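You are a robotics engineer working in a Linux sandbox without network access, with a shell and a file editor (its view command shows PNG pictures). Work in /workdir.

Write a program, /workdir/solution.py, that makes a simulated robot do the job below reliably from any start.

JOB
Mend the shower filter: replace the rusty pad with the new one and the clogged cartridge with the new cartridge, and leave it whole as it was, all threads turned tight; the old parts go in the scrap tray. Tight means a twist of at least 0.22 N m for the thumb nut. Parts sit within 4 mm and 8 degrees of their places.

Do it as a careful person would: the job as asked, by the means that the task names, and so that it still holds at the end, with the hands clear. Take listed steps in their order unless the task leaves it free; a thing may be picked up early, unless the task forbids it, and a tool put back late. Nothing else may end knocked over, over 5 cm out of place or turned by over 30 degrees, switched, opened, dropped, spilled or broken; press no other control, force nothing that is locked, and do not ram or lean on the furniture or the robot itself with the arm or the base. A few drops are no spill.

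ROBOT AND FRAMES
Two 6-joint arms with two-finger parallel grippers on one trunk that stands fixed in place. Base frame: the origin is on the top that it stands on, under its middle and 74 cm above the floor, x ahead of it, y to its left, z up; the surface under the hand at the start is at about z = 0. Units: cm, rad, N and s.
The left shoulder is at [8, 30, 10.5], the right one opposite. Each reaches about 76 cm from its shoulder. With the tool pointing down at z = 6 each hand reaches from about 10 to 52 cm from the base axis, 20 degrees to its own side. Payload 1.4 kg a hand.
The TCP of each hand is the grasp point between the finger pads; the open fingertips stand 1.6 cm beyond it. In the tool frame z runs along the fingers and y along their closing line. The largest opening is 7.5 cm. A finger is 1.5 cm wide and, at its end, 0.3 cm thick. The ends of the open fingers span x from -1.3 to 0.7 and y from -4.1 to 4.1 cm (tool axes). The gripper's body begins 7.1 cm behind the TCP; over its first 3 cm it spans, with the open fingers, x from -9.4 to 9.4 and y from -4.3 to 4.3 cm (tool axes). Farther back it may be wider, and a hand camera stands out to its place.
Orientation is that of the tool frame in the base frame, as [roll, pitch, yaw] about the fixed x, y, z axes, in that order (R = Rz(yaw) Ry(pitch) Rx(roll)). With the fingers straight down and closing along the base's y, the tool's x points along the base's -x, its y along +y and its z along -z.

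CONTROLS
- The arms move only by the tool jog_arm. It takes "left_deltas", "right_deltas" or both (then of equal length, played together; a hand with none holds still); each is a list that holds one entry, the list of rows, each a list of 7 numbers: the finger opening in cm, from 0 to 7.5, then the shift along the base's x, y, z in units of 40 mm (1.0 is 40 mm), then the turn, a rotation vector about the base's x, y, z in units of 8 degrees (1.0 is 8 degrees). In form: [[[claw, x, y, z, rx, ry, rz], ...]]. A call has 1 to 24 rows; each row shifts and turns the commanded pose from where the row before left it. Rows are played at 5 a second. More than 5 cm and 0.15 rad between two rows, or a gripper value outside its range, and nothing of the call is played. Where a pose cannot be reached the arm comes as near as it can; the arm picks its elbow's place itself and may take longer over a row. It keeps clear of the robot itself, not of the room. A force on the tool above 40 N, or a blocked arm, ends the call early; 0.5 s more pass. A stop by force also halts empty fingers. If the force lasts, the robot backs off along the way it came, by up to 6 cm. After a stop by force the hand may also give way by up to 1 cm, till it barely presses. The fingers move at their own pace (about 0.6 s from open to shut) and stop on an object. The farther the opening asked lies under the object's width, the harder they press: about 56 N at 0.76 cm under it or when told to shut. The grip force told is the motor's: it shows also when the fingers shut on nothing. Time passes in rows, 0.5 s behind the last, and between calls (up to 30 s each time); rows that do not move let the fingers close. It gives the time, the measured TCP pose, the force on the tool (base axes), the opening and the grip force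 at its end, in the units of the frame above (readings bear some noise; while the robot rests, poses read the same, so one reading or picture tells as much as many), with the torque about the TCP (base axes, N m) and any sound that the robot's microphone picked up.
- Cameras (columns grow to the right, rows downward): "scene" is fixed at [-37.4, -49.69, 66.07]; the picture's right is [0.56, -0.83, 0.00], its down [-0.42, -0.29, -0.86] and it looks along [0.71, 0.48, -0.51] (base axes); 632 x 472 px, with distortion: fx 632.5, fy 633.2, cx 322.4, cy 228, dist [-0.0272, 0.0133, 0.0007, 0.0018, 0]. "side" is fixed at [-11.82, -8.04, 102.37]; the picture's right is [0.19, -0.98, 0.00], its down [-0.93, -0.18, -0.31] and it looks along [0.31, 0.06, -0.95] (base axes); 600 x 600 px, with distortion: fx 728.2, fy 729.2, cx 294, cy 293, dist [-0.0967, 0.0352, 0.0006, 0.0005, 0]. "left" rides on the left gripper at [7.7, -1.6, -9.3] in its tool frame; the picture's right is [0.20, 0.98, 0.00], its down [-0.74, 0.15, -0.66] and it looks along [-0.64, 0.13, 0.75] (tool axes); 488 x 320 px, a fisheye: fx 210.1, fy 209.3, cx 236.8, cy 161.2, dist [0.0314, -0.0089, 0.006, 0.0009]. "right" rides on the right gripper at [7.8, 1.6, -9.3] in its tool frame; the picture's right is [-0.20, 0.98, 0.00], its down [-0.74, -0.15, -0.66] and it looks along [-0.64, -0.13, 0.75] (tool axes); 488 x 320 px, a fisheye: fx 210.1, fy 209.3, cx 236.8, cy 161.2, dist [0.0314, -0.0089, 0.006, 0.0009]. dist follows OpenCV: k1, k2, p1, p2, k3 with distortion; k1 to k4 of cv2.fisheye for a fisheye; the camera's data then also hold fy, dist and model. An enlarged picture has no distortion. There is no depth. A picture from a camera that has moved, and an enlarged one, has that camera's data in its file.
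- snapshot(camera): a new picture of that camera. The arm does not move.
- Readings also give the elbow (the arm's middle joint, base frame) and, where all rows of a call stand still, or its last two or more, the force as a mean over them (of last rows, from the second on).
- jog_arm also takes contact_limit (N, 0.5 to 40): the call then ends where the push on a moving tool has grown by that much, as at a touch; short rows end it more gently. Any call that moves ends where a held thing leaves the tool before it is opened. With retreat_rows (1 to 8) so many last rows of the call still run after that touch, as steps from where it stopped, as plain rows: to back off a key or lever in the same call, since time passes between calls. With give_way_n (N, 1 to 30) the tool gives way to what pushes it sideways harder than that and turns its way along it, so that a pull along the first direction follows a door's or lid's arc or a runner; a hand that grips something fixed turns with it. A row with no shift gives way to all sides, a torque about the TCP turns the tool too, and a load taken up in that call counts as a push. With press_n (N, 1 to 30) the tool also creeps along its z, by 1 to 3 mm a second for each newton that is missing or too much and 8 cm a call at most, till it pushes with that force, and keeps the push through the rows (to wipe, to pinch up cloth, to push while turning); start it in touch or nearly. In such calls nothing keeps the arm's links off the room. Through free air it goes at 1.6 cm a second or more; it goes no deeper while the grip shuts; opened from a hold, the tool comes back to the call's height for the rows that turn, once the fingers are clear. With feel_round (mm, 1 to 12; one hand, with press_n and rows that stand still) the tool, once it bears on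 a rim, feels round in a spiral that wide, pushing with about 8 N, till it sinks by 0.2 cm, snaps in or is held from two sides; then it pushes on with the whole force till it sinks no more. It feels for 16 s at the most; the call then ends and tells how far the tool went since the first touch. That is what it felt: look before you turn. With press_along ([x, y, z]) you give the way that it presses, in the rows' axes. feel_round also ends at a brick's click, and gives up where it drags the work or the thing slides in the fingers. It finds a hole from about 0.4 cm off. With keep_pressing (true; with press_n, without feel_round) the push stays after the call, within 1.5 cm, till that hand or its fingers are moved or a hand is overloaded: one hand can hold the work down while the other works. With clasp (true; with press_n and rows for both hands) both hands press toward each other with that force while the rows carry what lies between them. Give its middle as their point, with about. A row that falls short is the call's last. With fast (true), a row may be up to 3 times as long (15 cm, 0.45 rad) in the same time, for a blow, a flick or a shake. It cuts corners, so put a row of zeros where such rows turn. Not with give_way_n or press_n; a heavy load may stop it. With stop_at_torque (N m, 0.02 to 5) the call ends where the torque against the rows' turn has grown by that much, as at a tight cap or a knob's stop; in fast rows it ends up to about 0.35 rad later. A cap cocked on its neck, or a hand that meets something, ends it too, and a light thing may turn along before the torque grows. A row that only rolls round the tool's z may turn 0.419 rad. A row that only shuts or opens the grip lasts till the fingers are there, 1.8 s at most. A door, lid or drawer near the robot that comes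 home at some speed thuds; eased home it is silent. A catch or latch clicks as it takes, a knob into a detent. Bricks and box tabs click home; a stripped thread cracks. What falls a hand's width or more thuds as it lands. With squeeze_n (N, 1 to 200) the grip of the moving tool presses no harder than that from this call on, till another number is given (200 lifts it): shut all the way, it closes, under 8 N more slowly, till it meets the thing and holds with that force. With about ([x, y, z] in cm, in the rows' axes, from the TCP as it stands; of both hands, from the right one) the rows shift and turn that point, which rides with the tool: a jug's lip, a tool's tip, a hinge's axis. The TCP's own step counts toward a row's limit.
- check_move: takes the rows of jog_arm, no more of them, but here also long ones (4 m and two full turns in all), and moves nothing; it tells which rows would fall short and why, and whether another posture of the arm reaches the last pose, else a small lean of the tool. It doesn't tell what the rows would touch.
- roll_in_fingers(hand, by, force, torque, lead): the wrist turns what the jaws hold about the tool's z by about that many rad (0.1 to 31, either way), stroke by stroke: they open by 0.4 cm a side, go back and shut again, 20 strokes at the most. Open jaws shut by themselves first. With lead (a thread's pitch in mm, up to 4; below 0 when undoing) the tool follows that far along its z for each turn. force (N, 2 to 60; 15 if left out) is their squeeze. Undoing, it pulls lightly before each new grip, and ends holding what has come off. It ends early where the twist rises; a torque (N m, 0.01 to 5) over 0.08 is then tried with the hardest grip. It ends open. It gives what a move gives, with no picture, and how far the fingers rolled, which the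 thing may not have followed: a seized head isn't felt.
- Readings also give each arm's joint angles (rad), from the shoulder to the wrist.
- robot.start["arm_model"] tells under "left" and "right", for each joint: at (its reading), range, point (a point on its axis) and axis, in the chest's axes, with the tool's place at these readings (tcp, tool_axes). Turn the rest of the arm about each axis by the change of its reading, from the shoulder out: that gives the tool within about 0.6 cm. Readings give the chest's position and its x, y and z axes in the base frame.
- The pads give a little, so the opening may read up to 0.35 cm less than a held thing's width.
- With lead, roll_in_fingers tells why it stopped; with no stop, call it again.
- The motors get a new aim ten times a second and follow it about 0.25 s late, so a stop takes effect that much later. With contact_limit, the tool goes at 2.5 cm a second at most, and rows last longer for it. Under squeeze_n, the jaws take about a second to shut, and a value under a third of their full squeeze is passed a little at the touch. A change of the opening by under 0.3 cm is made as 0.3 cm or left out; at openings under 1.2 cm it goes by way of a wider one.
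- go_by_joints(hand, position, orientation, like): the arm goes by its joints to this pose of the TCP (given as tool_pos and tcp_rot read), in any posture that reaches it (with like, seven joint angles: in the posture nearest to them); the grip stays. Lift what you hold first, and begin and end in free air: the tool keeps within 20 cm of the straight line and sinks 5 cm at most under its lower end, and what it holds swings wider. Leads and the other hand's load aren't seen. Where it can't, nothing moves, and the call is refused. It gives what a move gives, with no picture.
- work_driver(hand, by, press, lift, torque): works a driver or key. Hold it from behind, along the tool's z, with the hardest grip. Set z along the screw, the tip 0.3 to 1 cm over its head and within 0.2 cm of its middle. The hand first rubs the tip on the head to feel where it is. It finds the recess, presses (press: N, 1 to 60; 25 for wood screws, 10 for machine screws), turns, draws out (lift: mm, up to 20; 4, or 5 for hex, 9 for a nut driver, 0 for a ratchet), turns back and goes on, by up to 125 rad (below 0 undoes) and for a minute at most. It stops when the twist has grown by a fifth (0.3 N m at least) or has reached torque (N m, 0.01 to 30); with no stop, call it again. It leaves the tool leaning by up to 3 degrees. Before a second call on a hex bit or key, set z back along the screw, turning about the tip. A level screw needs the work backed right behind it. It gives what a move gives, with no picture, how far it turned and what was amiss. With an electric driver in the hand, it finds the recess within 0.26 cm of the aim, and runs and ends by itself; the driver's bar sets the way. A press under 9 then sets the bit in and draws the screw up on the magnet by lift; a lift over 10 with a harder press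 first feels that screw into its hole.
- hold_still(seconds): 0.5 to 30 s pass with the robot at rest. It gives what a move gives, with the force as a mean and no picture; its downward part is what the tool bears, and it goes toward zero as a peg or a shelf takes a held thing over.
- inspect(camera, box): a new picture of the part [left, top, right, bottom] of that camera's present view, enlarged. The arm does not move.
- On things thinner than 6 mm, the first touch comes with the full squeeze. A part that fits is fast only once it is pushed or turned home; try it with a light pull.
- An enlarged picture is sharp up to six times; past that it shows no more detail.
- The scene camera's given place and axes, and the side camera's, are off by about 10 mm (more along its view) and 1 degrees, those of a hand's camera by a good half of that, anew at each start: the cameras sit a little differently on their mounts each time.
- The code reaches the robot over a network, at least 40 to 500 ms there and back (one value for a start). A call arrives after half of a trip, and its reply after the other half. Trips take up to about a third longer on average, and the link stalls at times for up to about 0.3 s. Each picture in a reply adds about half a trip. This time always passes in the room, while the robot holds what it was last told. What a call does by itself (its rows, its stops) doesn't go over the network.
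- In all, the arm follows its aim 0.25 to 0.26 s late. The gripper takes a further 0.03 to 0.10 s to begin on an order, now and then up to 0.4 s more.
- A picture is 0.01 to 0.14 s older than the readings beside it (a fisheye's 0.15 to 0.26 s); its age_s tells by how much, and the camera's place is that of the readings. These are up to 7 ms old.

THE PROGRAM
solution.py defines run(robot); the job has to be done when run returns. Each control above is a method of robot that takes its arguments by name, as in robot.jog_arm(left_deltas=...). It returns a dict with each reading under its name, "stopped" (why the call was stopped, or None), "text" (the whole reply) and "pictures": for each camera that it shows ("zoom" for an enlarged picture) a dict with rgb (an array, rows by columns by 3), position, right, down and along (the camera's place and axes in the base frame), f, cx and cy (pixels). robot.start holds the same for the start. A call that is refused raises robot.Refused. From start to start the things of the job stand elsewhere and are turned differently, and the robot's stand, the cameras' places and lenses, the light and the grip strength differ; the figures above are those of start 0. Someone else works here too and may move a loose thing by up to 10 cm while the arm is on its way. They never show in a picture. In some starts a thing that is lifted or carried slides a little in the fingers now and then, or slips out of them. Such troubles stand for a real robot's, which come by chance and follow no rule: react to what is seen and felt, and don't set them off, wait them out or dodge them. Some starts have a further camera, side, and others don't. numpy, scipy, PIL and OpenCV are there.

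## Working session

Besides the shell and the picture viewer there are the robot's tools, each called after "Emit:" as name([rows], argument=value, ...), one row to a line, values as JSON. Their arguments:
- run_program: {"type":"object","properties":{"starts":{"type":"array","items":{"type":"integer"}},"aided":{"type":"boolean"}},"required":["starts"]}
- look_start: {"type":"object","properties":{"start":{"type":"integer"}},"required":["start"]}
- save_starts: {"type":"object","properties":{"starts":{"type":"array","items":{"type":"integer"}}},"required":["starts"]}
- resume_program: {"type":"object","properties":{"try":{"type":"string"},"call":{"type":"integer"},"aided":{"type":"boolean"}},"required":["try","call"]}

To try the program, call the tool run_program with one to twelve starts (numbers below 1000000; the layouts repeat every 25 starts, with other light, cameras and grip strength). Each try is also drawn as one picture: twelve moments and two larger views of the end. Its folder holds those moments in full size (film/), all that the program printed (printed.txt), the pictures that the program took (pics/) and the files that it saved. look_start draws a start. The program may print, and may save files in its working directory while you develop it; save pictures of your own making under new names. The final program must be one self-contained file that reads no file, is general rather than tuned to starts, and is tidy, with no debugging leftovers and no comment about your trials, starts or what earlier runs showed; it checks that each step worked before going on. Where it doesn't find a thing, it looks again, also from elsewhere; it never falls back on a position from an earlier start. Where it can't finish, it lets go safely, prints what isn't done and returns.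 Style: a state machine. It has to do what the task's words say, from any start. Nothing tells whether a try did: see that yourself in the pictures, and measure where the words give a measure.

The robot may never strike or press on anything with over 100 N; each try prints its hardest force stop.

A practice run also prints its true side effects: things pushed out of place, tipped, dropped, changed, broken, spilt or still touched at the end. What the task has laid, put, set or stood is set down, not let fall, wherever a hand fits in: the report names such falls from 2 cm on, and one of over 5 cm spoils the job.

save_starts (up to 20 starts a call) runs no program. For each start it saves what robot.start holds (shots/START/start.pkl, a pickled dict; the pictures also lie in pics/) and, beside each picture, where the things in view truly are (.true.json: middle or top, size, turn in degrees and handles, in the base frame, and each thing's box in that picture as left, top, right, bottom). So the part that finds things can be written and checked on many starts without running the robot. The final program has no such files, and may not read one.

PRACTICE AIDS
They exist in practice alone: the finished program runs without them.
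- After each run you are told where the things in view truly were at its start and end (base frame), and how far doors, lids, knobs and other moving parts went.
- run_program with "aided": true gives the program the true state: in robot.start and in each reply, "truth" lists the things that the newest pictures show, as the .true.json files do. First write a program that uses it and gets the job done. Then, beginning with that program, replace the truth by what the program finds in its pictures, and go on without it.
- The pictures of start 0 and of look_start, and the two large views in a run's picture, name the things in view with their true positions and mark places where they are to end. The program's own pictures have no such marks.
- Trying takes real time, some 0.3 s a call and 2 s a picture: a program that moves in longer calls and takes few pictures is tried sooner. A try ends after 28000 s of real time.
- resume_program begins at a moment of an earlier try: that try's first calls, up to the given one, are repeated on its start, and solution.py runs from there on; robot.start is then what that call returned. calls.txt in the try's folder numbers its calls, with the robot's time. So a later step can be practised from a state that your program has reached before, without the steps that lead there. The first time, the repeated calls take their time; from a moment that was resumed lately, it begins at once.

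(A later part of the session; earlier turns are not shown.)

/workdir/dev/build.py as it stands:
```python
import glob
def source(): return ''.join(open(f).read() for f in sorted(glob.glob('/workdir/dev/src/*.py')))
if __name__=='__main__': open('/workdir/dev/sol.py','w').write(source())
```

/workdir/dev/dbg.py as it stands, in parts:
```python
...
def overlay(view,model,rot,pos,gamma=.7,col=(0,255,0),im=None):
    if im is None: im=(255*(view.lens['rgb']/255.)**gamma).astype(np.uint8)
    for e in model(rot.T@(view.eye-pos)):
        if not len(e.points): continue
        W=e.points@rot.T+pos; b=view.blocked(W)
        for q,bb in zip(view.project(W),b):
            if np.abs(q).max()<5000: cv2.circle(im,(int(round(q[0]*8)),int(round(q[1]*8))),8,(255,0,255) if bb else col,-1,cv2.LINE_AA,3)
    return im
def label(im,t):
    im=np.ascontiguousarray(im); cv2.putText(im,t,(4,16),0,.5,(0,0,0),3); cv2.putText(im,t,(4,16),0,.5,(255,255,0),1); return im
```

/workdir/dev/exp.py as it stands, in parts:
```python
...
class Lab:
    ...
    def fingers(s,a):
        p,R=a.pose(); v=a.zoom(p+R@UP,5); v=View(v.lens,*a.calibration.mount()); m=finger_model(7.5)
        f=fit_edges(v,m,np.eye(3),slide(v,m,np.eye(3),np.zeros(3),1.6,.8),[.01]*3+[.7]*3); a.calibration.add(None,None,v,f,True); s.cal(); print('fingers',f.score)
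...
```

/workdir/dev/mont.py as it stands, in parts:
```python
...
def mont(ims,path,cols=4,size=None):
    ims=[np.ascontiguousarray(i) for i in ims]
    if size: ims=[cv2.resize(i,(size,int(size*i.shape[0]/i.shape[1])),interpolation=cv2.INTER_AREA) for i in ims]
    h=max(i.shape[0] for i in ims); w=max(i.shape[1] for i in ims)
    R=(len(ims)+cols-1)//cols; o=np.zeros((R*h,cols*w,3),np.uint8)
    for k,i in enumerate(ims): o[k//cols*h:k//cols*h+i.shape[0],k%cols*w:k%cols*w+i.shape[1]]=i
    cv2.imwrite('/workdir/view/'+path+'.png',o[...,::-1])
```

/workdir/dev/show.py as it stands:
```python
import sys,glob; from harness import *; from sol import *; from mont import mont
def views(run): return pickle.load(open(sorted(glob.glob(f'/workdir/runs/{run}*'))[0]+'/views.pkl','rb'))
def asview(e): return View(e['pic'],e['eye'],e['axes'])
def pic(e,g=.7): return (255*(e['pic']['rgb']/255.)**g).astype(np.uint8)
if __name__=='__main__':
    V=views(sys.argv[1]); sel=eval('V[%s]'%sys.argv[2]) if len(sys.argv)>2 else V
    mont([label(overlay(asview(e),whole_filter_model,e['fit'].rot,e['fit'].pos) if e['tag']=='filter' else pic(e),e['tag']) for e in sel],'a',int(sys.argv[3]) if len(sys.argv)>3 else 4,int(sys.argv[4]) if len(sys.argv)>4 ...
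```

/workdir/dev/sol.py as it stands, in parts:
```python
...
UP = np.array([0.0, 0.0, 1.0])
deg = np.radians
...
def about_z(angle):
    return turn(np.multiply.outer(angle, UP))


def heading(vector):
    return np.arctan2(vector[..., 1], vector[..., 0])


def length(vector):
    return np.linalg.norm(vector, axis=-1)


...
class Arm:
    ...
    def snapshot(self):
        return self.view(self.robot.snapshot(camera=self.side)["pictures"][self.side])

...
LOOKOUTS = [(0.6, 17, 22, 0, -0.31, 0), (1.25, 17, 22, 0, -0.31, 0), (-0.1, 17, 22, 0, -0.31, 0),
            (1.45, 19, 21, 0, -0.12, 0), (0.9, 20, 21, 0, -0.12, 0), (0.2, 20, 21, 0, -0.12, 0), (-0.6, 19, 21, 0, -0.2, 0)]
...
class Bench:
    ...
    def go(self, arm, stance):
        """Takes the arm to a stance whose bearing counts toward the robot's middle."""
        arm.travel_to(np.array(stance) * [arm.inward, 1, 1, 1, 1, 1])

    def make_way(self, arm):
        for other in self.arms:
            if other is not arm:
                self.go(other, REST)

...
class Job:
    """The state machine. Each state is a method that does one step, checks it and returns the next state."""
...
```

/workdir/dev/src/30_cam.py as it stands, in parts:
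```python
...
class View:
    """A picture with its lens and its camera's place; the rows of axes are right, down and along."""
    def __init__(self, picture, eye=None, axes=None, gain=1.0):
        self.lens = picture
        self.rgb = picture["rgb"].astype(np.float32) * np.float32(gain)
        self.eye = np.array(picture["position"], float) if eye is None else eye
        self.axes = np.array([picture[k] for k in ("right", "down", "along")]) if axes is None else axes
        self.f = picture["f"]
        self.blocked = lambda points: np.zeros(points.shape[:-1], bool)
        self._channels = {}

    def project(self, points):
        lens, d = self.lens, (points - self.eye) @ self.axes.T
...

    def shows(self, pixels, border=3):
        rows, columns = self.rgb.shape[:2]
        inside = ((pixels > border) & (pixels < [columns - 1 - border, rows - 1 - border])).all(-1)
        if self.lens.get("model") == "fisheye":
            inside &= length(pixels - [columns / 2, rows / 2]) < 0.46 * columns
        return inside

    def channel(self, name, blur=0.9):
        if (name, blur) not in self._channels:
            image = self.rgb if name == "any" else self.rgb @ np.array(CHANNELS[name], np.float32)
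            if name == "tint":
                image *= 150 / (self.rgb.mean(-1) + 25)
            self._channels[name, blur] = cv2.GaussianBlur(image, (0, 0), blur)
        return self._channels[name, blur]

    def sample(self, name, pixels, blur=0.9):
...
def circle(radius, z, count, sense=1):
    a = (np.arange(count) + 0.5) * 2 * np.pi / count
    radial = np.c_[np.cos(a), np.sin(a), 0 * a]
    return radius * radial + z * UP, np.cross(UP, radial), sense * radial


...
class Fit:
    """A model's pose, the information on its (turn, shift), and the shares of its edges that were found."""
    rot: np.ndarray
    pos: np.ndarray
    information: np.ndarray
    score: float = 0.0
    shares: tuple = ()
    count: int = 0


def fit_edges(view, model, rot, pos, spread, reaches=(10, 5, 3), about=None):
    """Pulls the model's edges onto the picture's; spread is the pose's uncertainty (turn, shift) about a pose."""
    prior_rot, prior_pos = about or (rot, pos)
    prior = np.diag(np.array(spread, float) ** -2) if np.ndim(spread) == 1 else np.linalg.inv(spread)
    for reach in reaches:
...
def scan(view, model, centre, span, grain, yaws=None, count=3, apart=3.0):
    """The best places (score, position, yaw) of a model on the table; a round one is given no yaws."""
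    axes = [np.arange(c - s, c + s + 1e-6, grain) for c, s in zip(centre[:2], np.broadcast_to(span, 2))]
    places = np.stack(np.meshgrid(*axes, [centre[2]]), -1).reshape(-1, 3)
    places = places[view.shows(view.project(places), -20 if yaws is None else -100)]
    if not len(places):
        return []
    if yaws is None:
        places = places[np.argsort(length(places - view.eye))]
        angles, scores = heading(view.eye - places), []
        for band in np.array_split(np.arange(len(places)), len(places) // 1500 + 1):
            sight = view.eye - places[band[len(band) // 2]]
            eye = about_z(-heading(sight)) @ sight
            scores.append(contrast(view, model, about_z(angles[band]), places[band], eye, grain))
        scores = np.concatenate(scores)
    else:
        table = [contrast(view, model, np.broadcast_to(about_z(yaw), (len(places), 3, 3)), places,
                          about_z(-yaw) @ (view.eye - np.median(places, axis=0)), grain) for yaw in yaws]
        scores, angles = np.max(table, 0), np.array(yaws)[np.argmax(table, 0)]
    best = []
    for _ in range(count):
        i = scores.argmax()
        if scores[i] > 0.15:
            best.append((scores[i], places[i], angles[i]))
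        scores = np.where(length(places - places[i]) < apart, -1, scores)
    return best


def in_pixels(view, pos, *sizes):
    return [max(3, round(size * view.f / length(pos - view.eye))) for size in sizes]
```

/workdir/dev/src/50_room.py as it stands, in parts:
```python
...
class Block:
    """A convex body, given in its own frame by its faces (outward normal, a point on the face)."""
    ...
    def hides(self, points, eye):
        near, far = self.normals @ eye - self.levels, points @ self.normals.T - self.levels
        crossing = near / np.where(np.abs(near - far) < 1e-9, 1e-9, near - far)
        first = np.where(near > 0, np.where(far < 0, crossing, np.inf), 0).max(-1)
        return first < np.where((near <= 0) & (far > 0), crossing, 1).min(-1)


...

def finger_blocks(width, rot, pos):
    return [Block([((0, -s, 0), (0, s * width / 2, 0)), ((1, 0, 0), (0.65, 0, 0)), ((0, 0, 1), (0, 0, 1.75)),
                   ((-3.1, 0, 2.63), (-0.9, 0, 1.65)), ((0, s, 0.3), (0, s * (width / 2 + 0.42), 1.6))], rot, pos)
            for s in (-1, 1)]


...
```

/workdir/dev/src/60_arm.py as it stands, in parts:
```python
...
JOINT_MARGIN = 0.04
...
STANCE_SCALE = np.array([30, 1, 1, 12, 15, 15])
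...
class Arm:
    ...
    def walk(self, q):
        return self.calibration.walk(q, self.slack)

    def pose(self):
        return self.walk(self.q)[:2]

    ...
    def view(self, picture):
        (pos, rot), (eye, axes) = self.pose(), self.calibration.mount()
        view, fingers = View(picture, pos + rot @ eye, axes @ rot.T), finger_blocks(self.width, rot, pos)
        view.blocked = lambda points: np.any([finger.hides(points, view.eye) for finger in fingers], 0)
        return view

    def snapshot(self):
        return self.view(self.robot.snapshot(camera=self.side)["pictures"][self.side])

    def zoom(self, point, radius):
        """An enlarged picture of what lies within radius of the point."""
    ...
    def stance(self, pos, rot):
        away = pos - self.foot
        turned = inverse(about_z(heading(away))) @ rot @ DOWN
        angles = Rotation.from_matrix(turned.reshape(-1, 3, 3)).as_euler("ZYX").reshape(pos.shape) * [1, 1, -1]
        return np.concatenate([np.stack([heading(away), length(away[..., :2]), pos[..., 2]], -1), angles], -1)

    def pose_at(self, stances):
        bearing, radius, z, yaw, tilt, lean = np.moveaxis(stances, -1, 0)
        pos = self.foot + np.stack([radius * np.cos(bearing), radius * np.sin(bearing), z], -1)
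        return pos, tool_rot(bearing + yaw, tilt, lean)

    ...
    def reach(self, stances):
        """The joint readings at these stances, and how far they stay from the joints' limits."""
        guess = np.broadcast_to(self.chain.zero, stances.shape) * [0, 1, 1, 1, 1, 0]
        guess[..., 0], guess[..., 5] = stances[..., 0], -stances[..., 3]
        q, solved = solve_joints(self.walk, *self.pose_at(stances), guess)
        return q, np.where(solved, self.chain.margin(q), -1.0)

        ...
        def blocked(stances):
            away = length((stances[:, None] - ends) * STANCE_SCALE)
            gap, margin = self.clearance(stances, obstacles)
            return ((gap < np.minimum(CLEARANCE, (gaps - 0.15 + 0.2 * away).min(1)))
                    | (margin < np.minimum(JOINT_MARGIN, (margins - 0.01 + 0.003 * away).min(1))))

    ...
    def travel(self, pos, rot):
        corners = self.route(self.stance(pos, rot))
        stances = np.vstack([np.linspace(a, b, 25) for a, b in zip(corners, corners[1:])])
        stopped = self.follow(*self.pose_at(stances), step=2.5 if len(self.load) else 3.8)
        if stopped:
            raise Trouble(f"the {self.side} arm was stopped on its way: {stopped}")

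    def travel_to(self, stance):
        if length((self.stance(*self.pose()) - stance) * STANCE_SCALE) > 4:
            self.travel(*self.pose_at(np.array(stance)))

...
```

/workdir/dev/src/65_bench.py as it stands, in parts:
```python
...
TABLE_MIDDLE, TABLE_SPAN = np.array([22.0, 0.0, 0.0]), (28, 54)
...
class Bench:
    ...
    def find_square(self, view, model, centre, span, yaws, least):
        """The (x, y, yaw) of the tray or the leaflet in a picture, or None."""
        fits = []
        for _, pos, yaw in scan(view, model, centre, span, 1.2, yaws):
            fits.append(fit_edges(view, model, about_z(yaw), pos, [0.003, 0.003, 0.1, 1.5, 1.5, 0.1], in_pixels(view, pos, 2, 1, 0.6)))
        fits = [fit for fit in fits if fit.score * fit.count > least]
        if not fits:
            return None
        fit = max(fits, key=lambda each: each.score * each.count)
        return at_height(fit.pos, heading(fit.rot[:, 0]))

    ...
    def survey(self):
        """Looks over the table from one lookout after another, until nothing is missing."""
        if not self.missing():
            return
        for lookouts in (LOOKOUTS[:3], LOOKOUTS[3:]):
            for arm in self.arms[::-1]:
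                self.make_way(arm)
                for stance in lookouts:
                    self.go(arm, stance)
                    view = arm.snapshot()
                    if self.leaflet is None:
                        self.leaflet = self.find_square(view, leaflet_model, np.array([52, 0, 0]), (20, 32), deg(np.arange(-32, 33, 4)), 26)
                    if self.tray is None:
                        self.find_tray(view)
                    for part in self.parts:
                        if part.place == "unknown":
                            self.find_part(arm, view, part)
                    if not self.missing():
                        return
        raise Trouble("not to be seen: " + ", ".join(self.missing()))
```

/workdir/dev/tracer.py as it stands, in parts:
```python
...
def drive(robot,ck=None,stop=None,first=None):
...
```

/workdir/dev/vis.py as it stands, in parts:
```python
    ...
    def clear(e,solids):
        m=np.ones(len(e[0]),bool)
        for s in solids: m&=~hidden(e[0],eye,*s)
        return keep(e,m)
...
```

View /workdir/view/a.png

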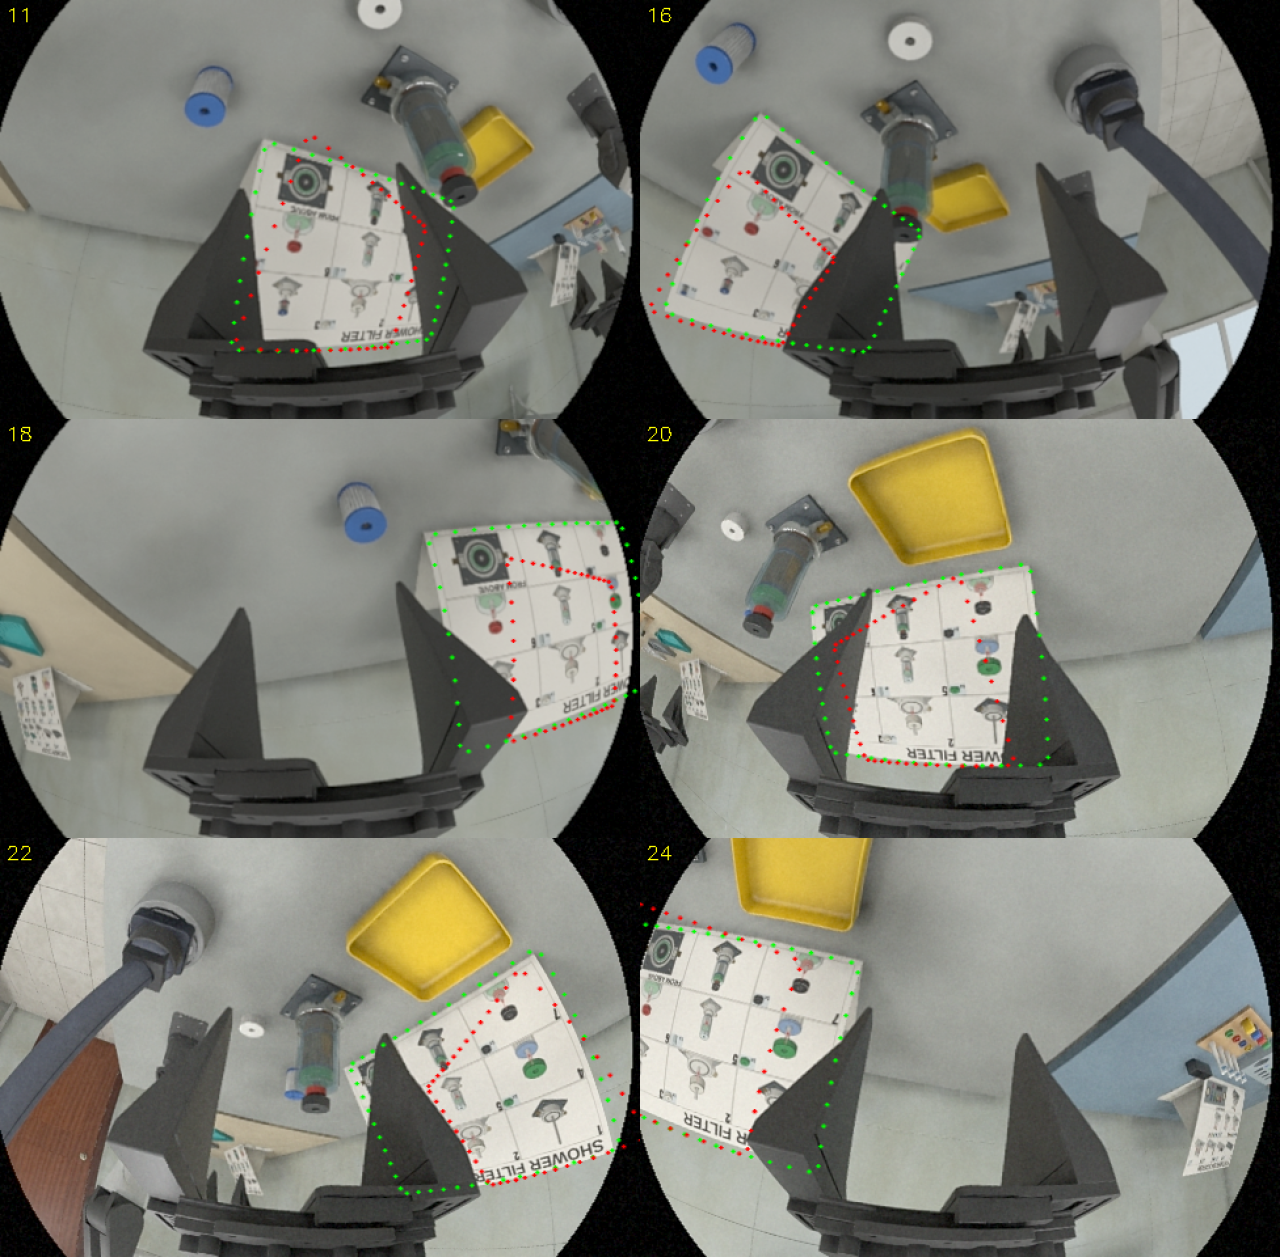

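```bash
cd /workdir/dev && python3 - <<'E'
s=open('src/30_cam.py').read()
s=s.replace('''        self._channels = {}

''','''        self.clear = np.ones(self.rgb.shape[:2], np.uint8)
        self._channels = {}
        if picture.get("model") == "fisheye":
            rows, columns = self.clear.shape
            self.clear = cv2.circle(0 * self.clear, (columns // 2, rows // 2), int(0.46 * columns), 1, -1)

''',1)
a=s.index("    def shows("); b=s.index("    def channel(")
s=s[:a]+'''    def shows(self, pixels, border=3):
        last = np.array(self.clear.shape[::-1]) - 1
        cells = np.clip(pixels, 0, last).astype(int)
        return ((pixels > border) & (pixels < last - border)).all(-1) & (self.clear[cells[..., 1], cells[..., 0]] > 0)

    def mask_hand(self):
        """Leaves out the pixels in which the hand hides what lies far off."""
        across, down = np.mgrid[-1.3:1.3:0.01, -0.5:1:0.01]
        rays = np.stack([np.sin(across) * np.cos(down), np.sin(down), np.cos(across) * np.cos(down)], -1)
        points = self.eye + 50 * rays @ self.axes
        for pixel in self.project(points[self.blocked(points)]).astype(int).tolist():
            cv2.circle(self.clear, pixel, 5, 0, -1)
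        return self

'''+s[b:]
s=s.replace('''    places = places[view.shows(view.project(places), -20 if yaws is None else -100)]
''','''    if yaws is None:
        places = places[view.shows(view.project(places + UP), -20)]
''')
open('src/30_cam.py','w').write(s)
s=open('src/50_room.py').read()
s=s.replace('''def finger_blocks(width, rot, pos):
    return [Block(''','''def hand_blocks(width, rot, pos):
    """What may hide things from the hand's camera: the gripper's body and the two fingers."""
    body = Block([((0, 0, 1), (0, 0, -5.6)), ((1, 0, 0), (1.2, 0, 0)), ((-1, 0, 0), (-10, 0, 0)), ((0, 0, -1), (0, 0, -15)),
                  ((0, 1, 0), (0, 5.5, 0)), ((0, -1, 0), (0, -5.5, 0))], rot, pos)
    return [body] + [Block(''')
open('src/50_room.py','w').write(s)
s=open('src/60_arm.py').read()
s=s.replace('''        view, fingers = View(picture, pos + rot @ eye, axes @ rot.T), finger_blocks(self.width, rot, pos)
        view.blocked = lambda points: np.any([finger.hides(points, view.eye) for finger in fingers], 0)''','''        view, blocks = View(picture, pos + rot @ eye, axes @ rot.T), hand_blocks(self.width, rot, pos)
        view.blocked = lambda points: np.any([block.hides(points, view.eye) for block in blocks], 0)''')
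s=s.replace('''["pictures"][self.side])

    def zoom''','''["pictures"][self.side]).mask_hand()

    def zoom''')
s=s.replace('''        if length((self.stance(*self.pose()) - stance) * STANCE_SCALE) > 4:
            self.travel(*self.pose_at(np.array(stance)))''','''        """Goes to a stance, or as near it as the joints allow."""
        q = np.clip(self.reach(stance)[0], self.chain.low + JOINT_MARGIN, self.chain.high - JOINT_MARGIN)
        if np.abs(q - self.q).max() > 0.1:
            self.travel(*self.walk(q)[:2])''')
open('src/60_arm.py','w').write(s)
s=open('src/65_bench.py').read()
s=s.replace('''        fits = [fit for fit in fits if fit.score * fit.count > least]
''','''        fits = [fit for fit in fits if fit.score > 0.68 and fit.score * fit.count > least and fit.doubt() < 0.5]
''')
s=s.replace("deg(np.arange(-32, 33, 4)), 26)","deg(np.arange(-32, 33, 4)), 18)")
open('src/65_bench.py','w').write(s)
s=open('src/30_cam.py').read()
s=s.replace('''    count: int = 0

''','''    count: int = 0

    def doubt(self):
        """How loosely the picture fixes the place of a thing that stands on the table."""
        return np.sqrt(np.trace(np.linalg.inv(self.information[2:5, 2:5] + 1e-3 * np.eye(3))[1:, 1:]))

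''')
open('src/30_cam.py','w').write(s)
s=open('show.py').read()
s=s.replace("def asview(e): return View(e['pic'],e['eye'],e['axes'])",'''def asview(e):
    v=View(e['pic'],e['eye'],e['axes'])
    if 'pose' in e and 'width' in e:
        B=hand_blocks(e['width'],e['pose'][1],e['pose'][0]); v.blocked=lambda p: np.any([b.hides(p,v.eye) for b in B],0)
        if e['tag']=='snap': v.mask_hand()
    return v''')
open('show.py','w').write(s)
E
python3 build.py; cat > v1.py <<'E'
from show import *
V=views('022'); ims=[]
for k in (11,16,18,20,22,24):
    e=V[k]; t0=time.time(); v=asview(e); t=e['truth']['leaflet']
    im=pic(e); im[v.clear==0]//=3; im[v.clear==0,2]+=80
    for model,c,span,yaws in ((leaflet_model,np.array([52,0,0]),(20,32),deg(np.arange(-32,33,4))),(tray_model,TABLE_MIDDLE,TABLE_SPAN,deg(np.arange(-45,45,9)))):
      for j,(sc,pos,yaw) in enumerate(scan(v,model,c,span,1.2,yaws)):
        f=fit_edges(v, model, about_z(yaw), pos, [0.003, 0.003, 0.1, 1.5, 1.5, 0.1], in_pixels(v, pos, 2, 1, 0.6))
        print(k,model.__name__,'%.2f'%sc,pos,'%.2f'%f.score,f.count,f.pos,'%.0f'%np.degrees(heading(f.rot[:,0])),'%.2f'%f.doubt(),'%.1fs'%(time.time()-t0))
        if j==0: im=overlay(v,model,f.rot,f.pos,col=(255,0,0),im=im)
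    ims.append(label(im,str(k)))
mont(ims,'a',2,640)
E
python3 v1.py
```

```text
11 leaflet_model 0.22 [ 45.2 -21.2   0. ] 0.24 33 [ 46.19 -21.26   0.  ] -5 0.43 0.5s
11 leaflet_model 0.20 [41.6  5.2  0. ] 0.50 20 [42.39  5.18  0.  ] -21 0.41 0.5s
11 leaflet_model 0.20 [ 46.4 -15.2   0. ] 0.44 27 [ 46.96 -14.26   0.01] -4 0.42 0.5s
11 tray_model 0.74 [24.  15.6  0. ] 0.72 32 [25.25 14.18 -0.02] -3 0.31 0.8s
11 tray_model 0.62 [24.  19.2  0. ] 0.41 32 [25.41 17.5  -0.01] -2 0.39 0.8s
11 tray_model 0.58 [20.4 14.4  0. ] 0.31 32 [19.48 15.68  0.  ] -30 0.47 0.8s
16 leaflet_model 0.36 [66.8 -3.2  0. ] 0.31 26 [67.01 -2.95  0.  ] -30 0.81 0.4s
16 leaflet_model 0.35 [69.2 -0.8  0. ] 0.23 26 [69.01 -0.62  0.  ] -26 0.92 0.4s
16 leaflet_model 0.32 [48.8  1.6  0. ] 0.88 26 [48.56  1.79 -0.02] -3 0.31 0.4s
16 tray_model 0.82 [25.2 16.8  0. ] 0.38 32 [24.85 16.93  0.  ] -28 0.46 0.8s
16 tray_model 0.72 [27.6 19.2  0. ] 0.66 32 [25.85 18.39 -0.01] -3 0.34 0.8s
16 tray_model 0.69 [22.8 14.4  0. ] 0.28 32 [22.62 15.14 -0.  ] -33 0.49 0.8s
18 leaflet_model 0.35 [47.6  2.8  0. ] 0.27 37 [47.66  2.88 -0.02] -30 0.91 0.4s
18 leaflet_model 0.30 [56.   7.6  0. ] 0.30 37 [55.33  7.88 -0.  ] -26 0.58 0.4s
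18 leaflet_model 0.29 [50.   5.2  0. ] 0.18 34 [49.43  5.74 -0.02] -30 1.07 0.4s
18 tray_model 0.18 [ 42.  -22.8   0. ] 0.33 27 [ 42.12 -22.48   0.  ] 18 0.39 0.8s
18 tray_model 0.16 [ 30. -18.   0.] 0.11 28 [ 29.53 -17.57  -0.  ] -45 0.64 0.8s
18 tray_model 0.16 [ 38.4 -19.2   0. ] 0.07 27 [ 38.42 -19.24  -0.  ] -28 1.03 0.8s
20 leaflet_model 0.30 [ 40.4 -11.6   0. ] 0.46 26 [ 40.05 -11.08  -0.  ] 17 0.46 0.4s
20 leaflet_model 0.27 [46.4 -8.   0. ] 0.38 24 [46.8  -8.14  0.  ] -7 0.40 0.4s
20 leaflet_model 0.25 [ 42.8 -14.    0. ] 0.35 26 [ 42.64 -14.25   0.  ] 13 0.55 0.5s
20 tray_model 0.89 [26.4 14.4  0. ] 1.00 32 [25.54 15.01  0.  ] -3 0.13 0.9s
20 tray_model 0.63 [22.8 15.6  0. ] 0.24 29 [23.93 15.46  0.  ] 14 0.27 0.9s
20 tray_model 0.62 [26.4 18.   0. ] 0.16 32 [26.1  17.71  0.  ] -23 0.29 0.9s
22 leaflet_model 0.41 [36.8  1.6  0. ] 0.53 32 [36.54  1.95 -0.  ] 19 0.24 0.5s
22 leaflet_model 0.38 [47.6  0.4  0. ] 0.89 28 [48.67  0.67  0.04] -4 0.28 0.5s
22 leaflet_model 0.37 [34.4  4.   0. ] 0.57 30 [34.67  4.02 -0.01] 22 0.22 0.5s
22 tray_model 0.92 [26.4 14.4  0. ] 0.97 32 [25.74 14.43  0.04] -4 0.14 0.9s
22 tray_model 0.69 [22.8 14.4  0. ] 0.22 32 [23.48 15.1  -0.  ] 20 0.27 0.9s
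22 tray_model 0.66 [25.2 10.8  0. ] 0.31 32 [24.74 11.22 -0.  ] 28 0.31 0.9s
24 leaflet_model 0.30 [48.8 24.4  0. ] 0.42 33 [48.77 24.57  0.  ] -3 0.34 0.4s
24 leaflet_model 0.28 [47.6 18.4  0. ] 0.55 31 [48.42 17.21  0.02] -3 0.28 0.4s
24 leaflet_model 0.27 [51.2 22.   0. ] 0.33 33 [51.15 21.5  -0.01] 4 0.40 0.5s
24 tray_model 0.49 [26.4 15.6  0. ] 0.71 17 [24.72 15.24 -0.02] -3 0.20 0.8s
24 tray_model 0.36 [24.  13.2  0. ] 0.94 16 [24.72 15.23 -0.02] -1 0.22 0.8s
24 tray_model 0.34 [30.  15.6  0. ] 0.20 25 [29.02 16.69 -0.01] -44 0.34 0.8s
```

View /workdir/view/a.png

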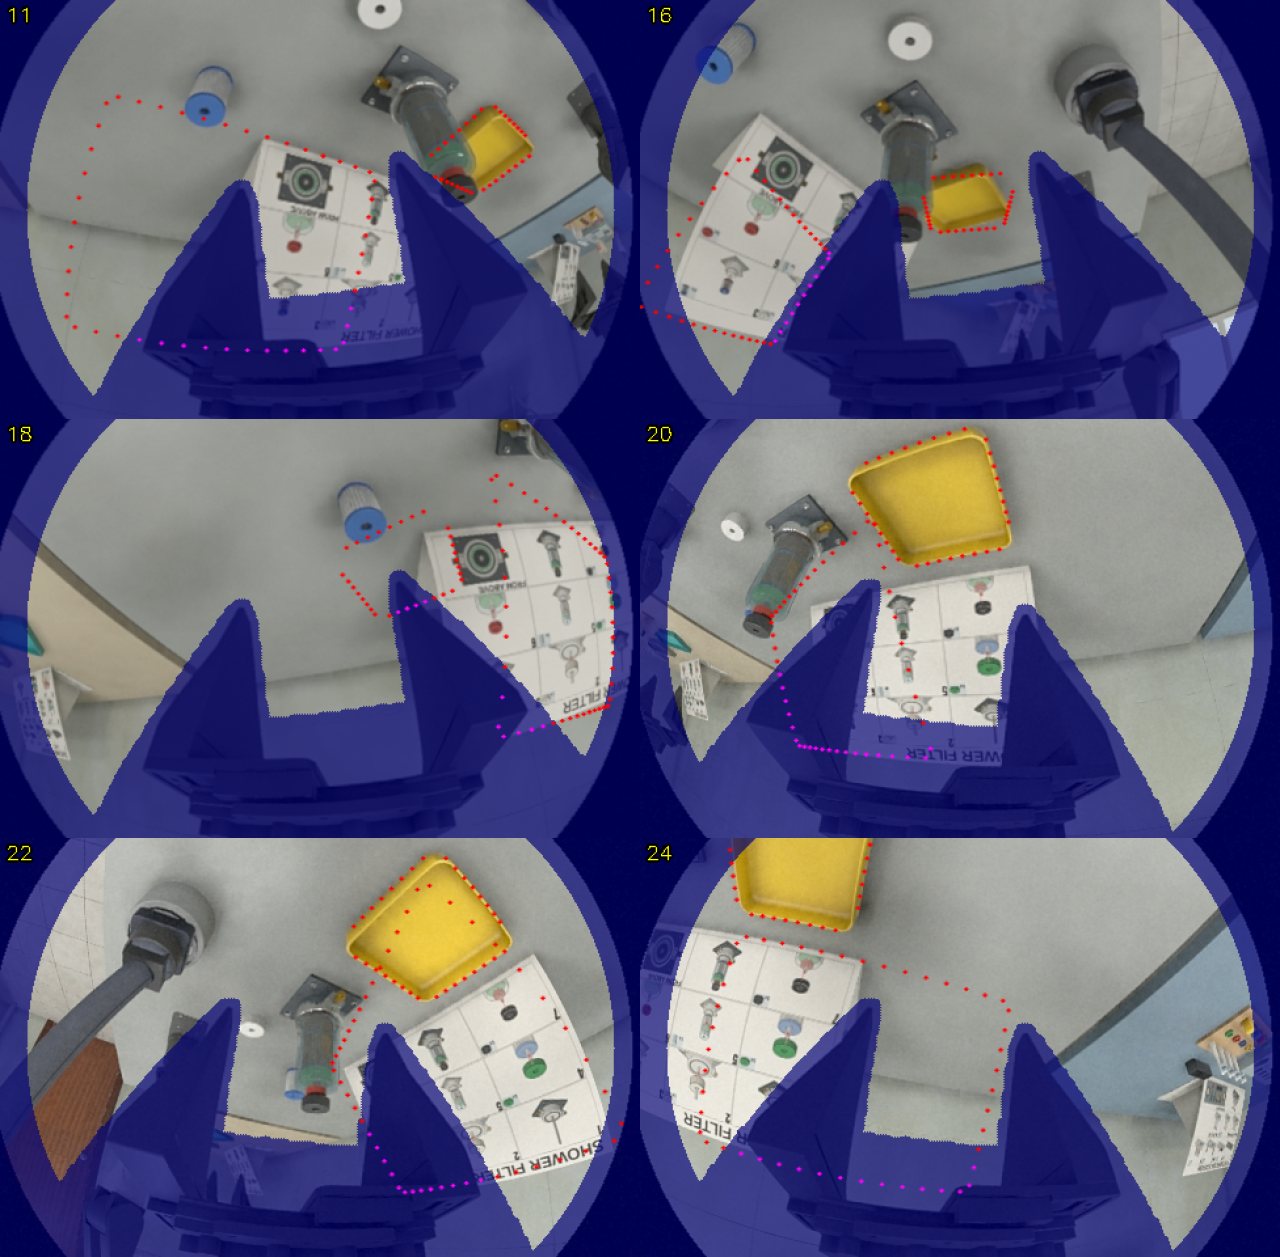

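```bash
cd /workdir/dev && sed -i 's/Block(\[((0, 0, 1), (0, 0, -5.6))/Block([((0, 0, 1), (0, 0, -6.8))/' src/50_room.py && sed -i 's/int(0.46 \* columns)/int(0.48 * columns)/' src/30_cam.py && python3 build.py && cat > ../solution.py <<'E'
import sys; sys.path.insert(0,'/workdir/dev')
import tracer, traceback
from sol import *
def survey(self):
    b=self.bench
    for arm in b.arms[::-1]:
        b.make_way(arm)
        for s in LOOKOUTS:
            try: b.go(arm,s); arm.snapshot()
            except Trouble as e: print(s,e)
Job.survey=survey
def run(robot): tracer.drive(robot)
E
```

```text
(no output)
```

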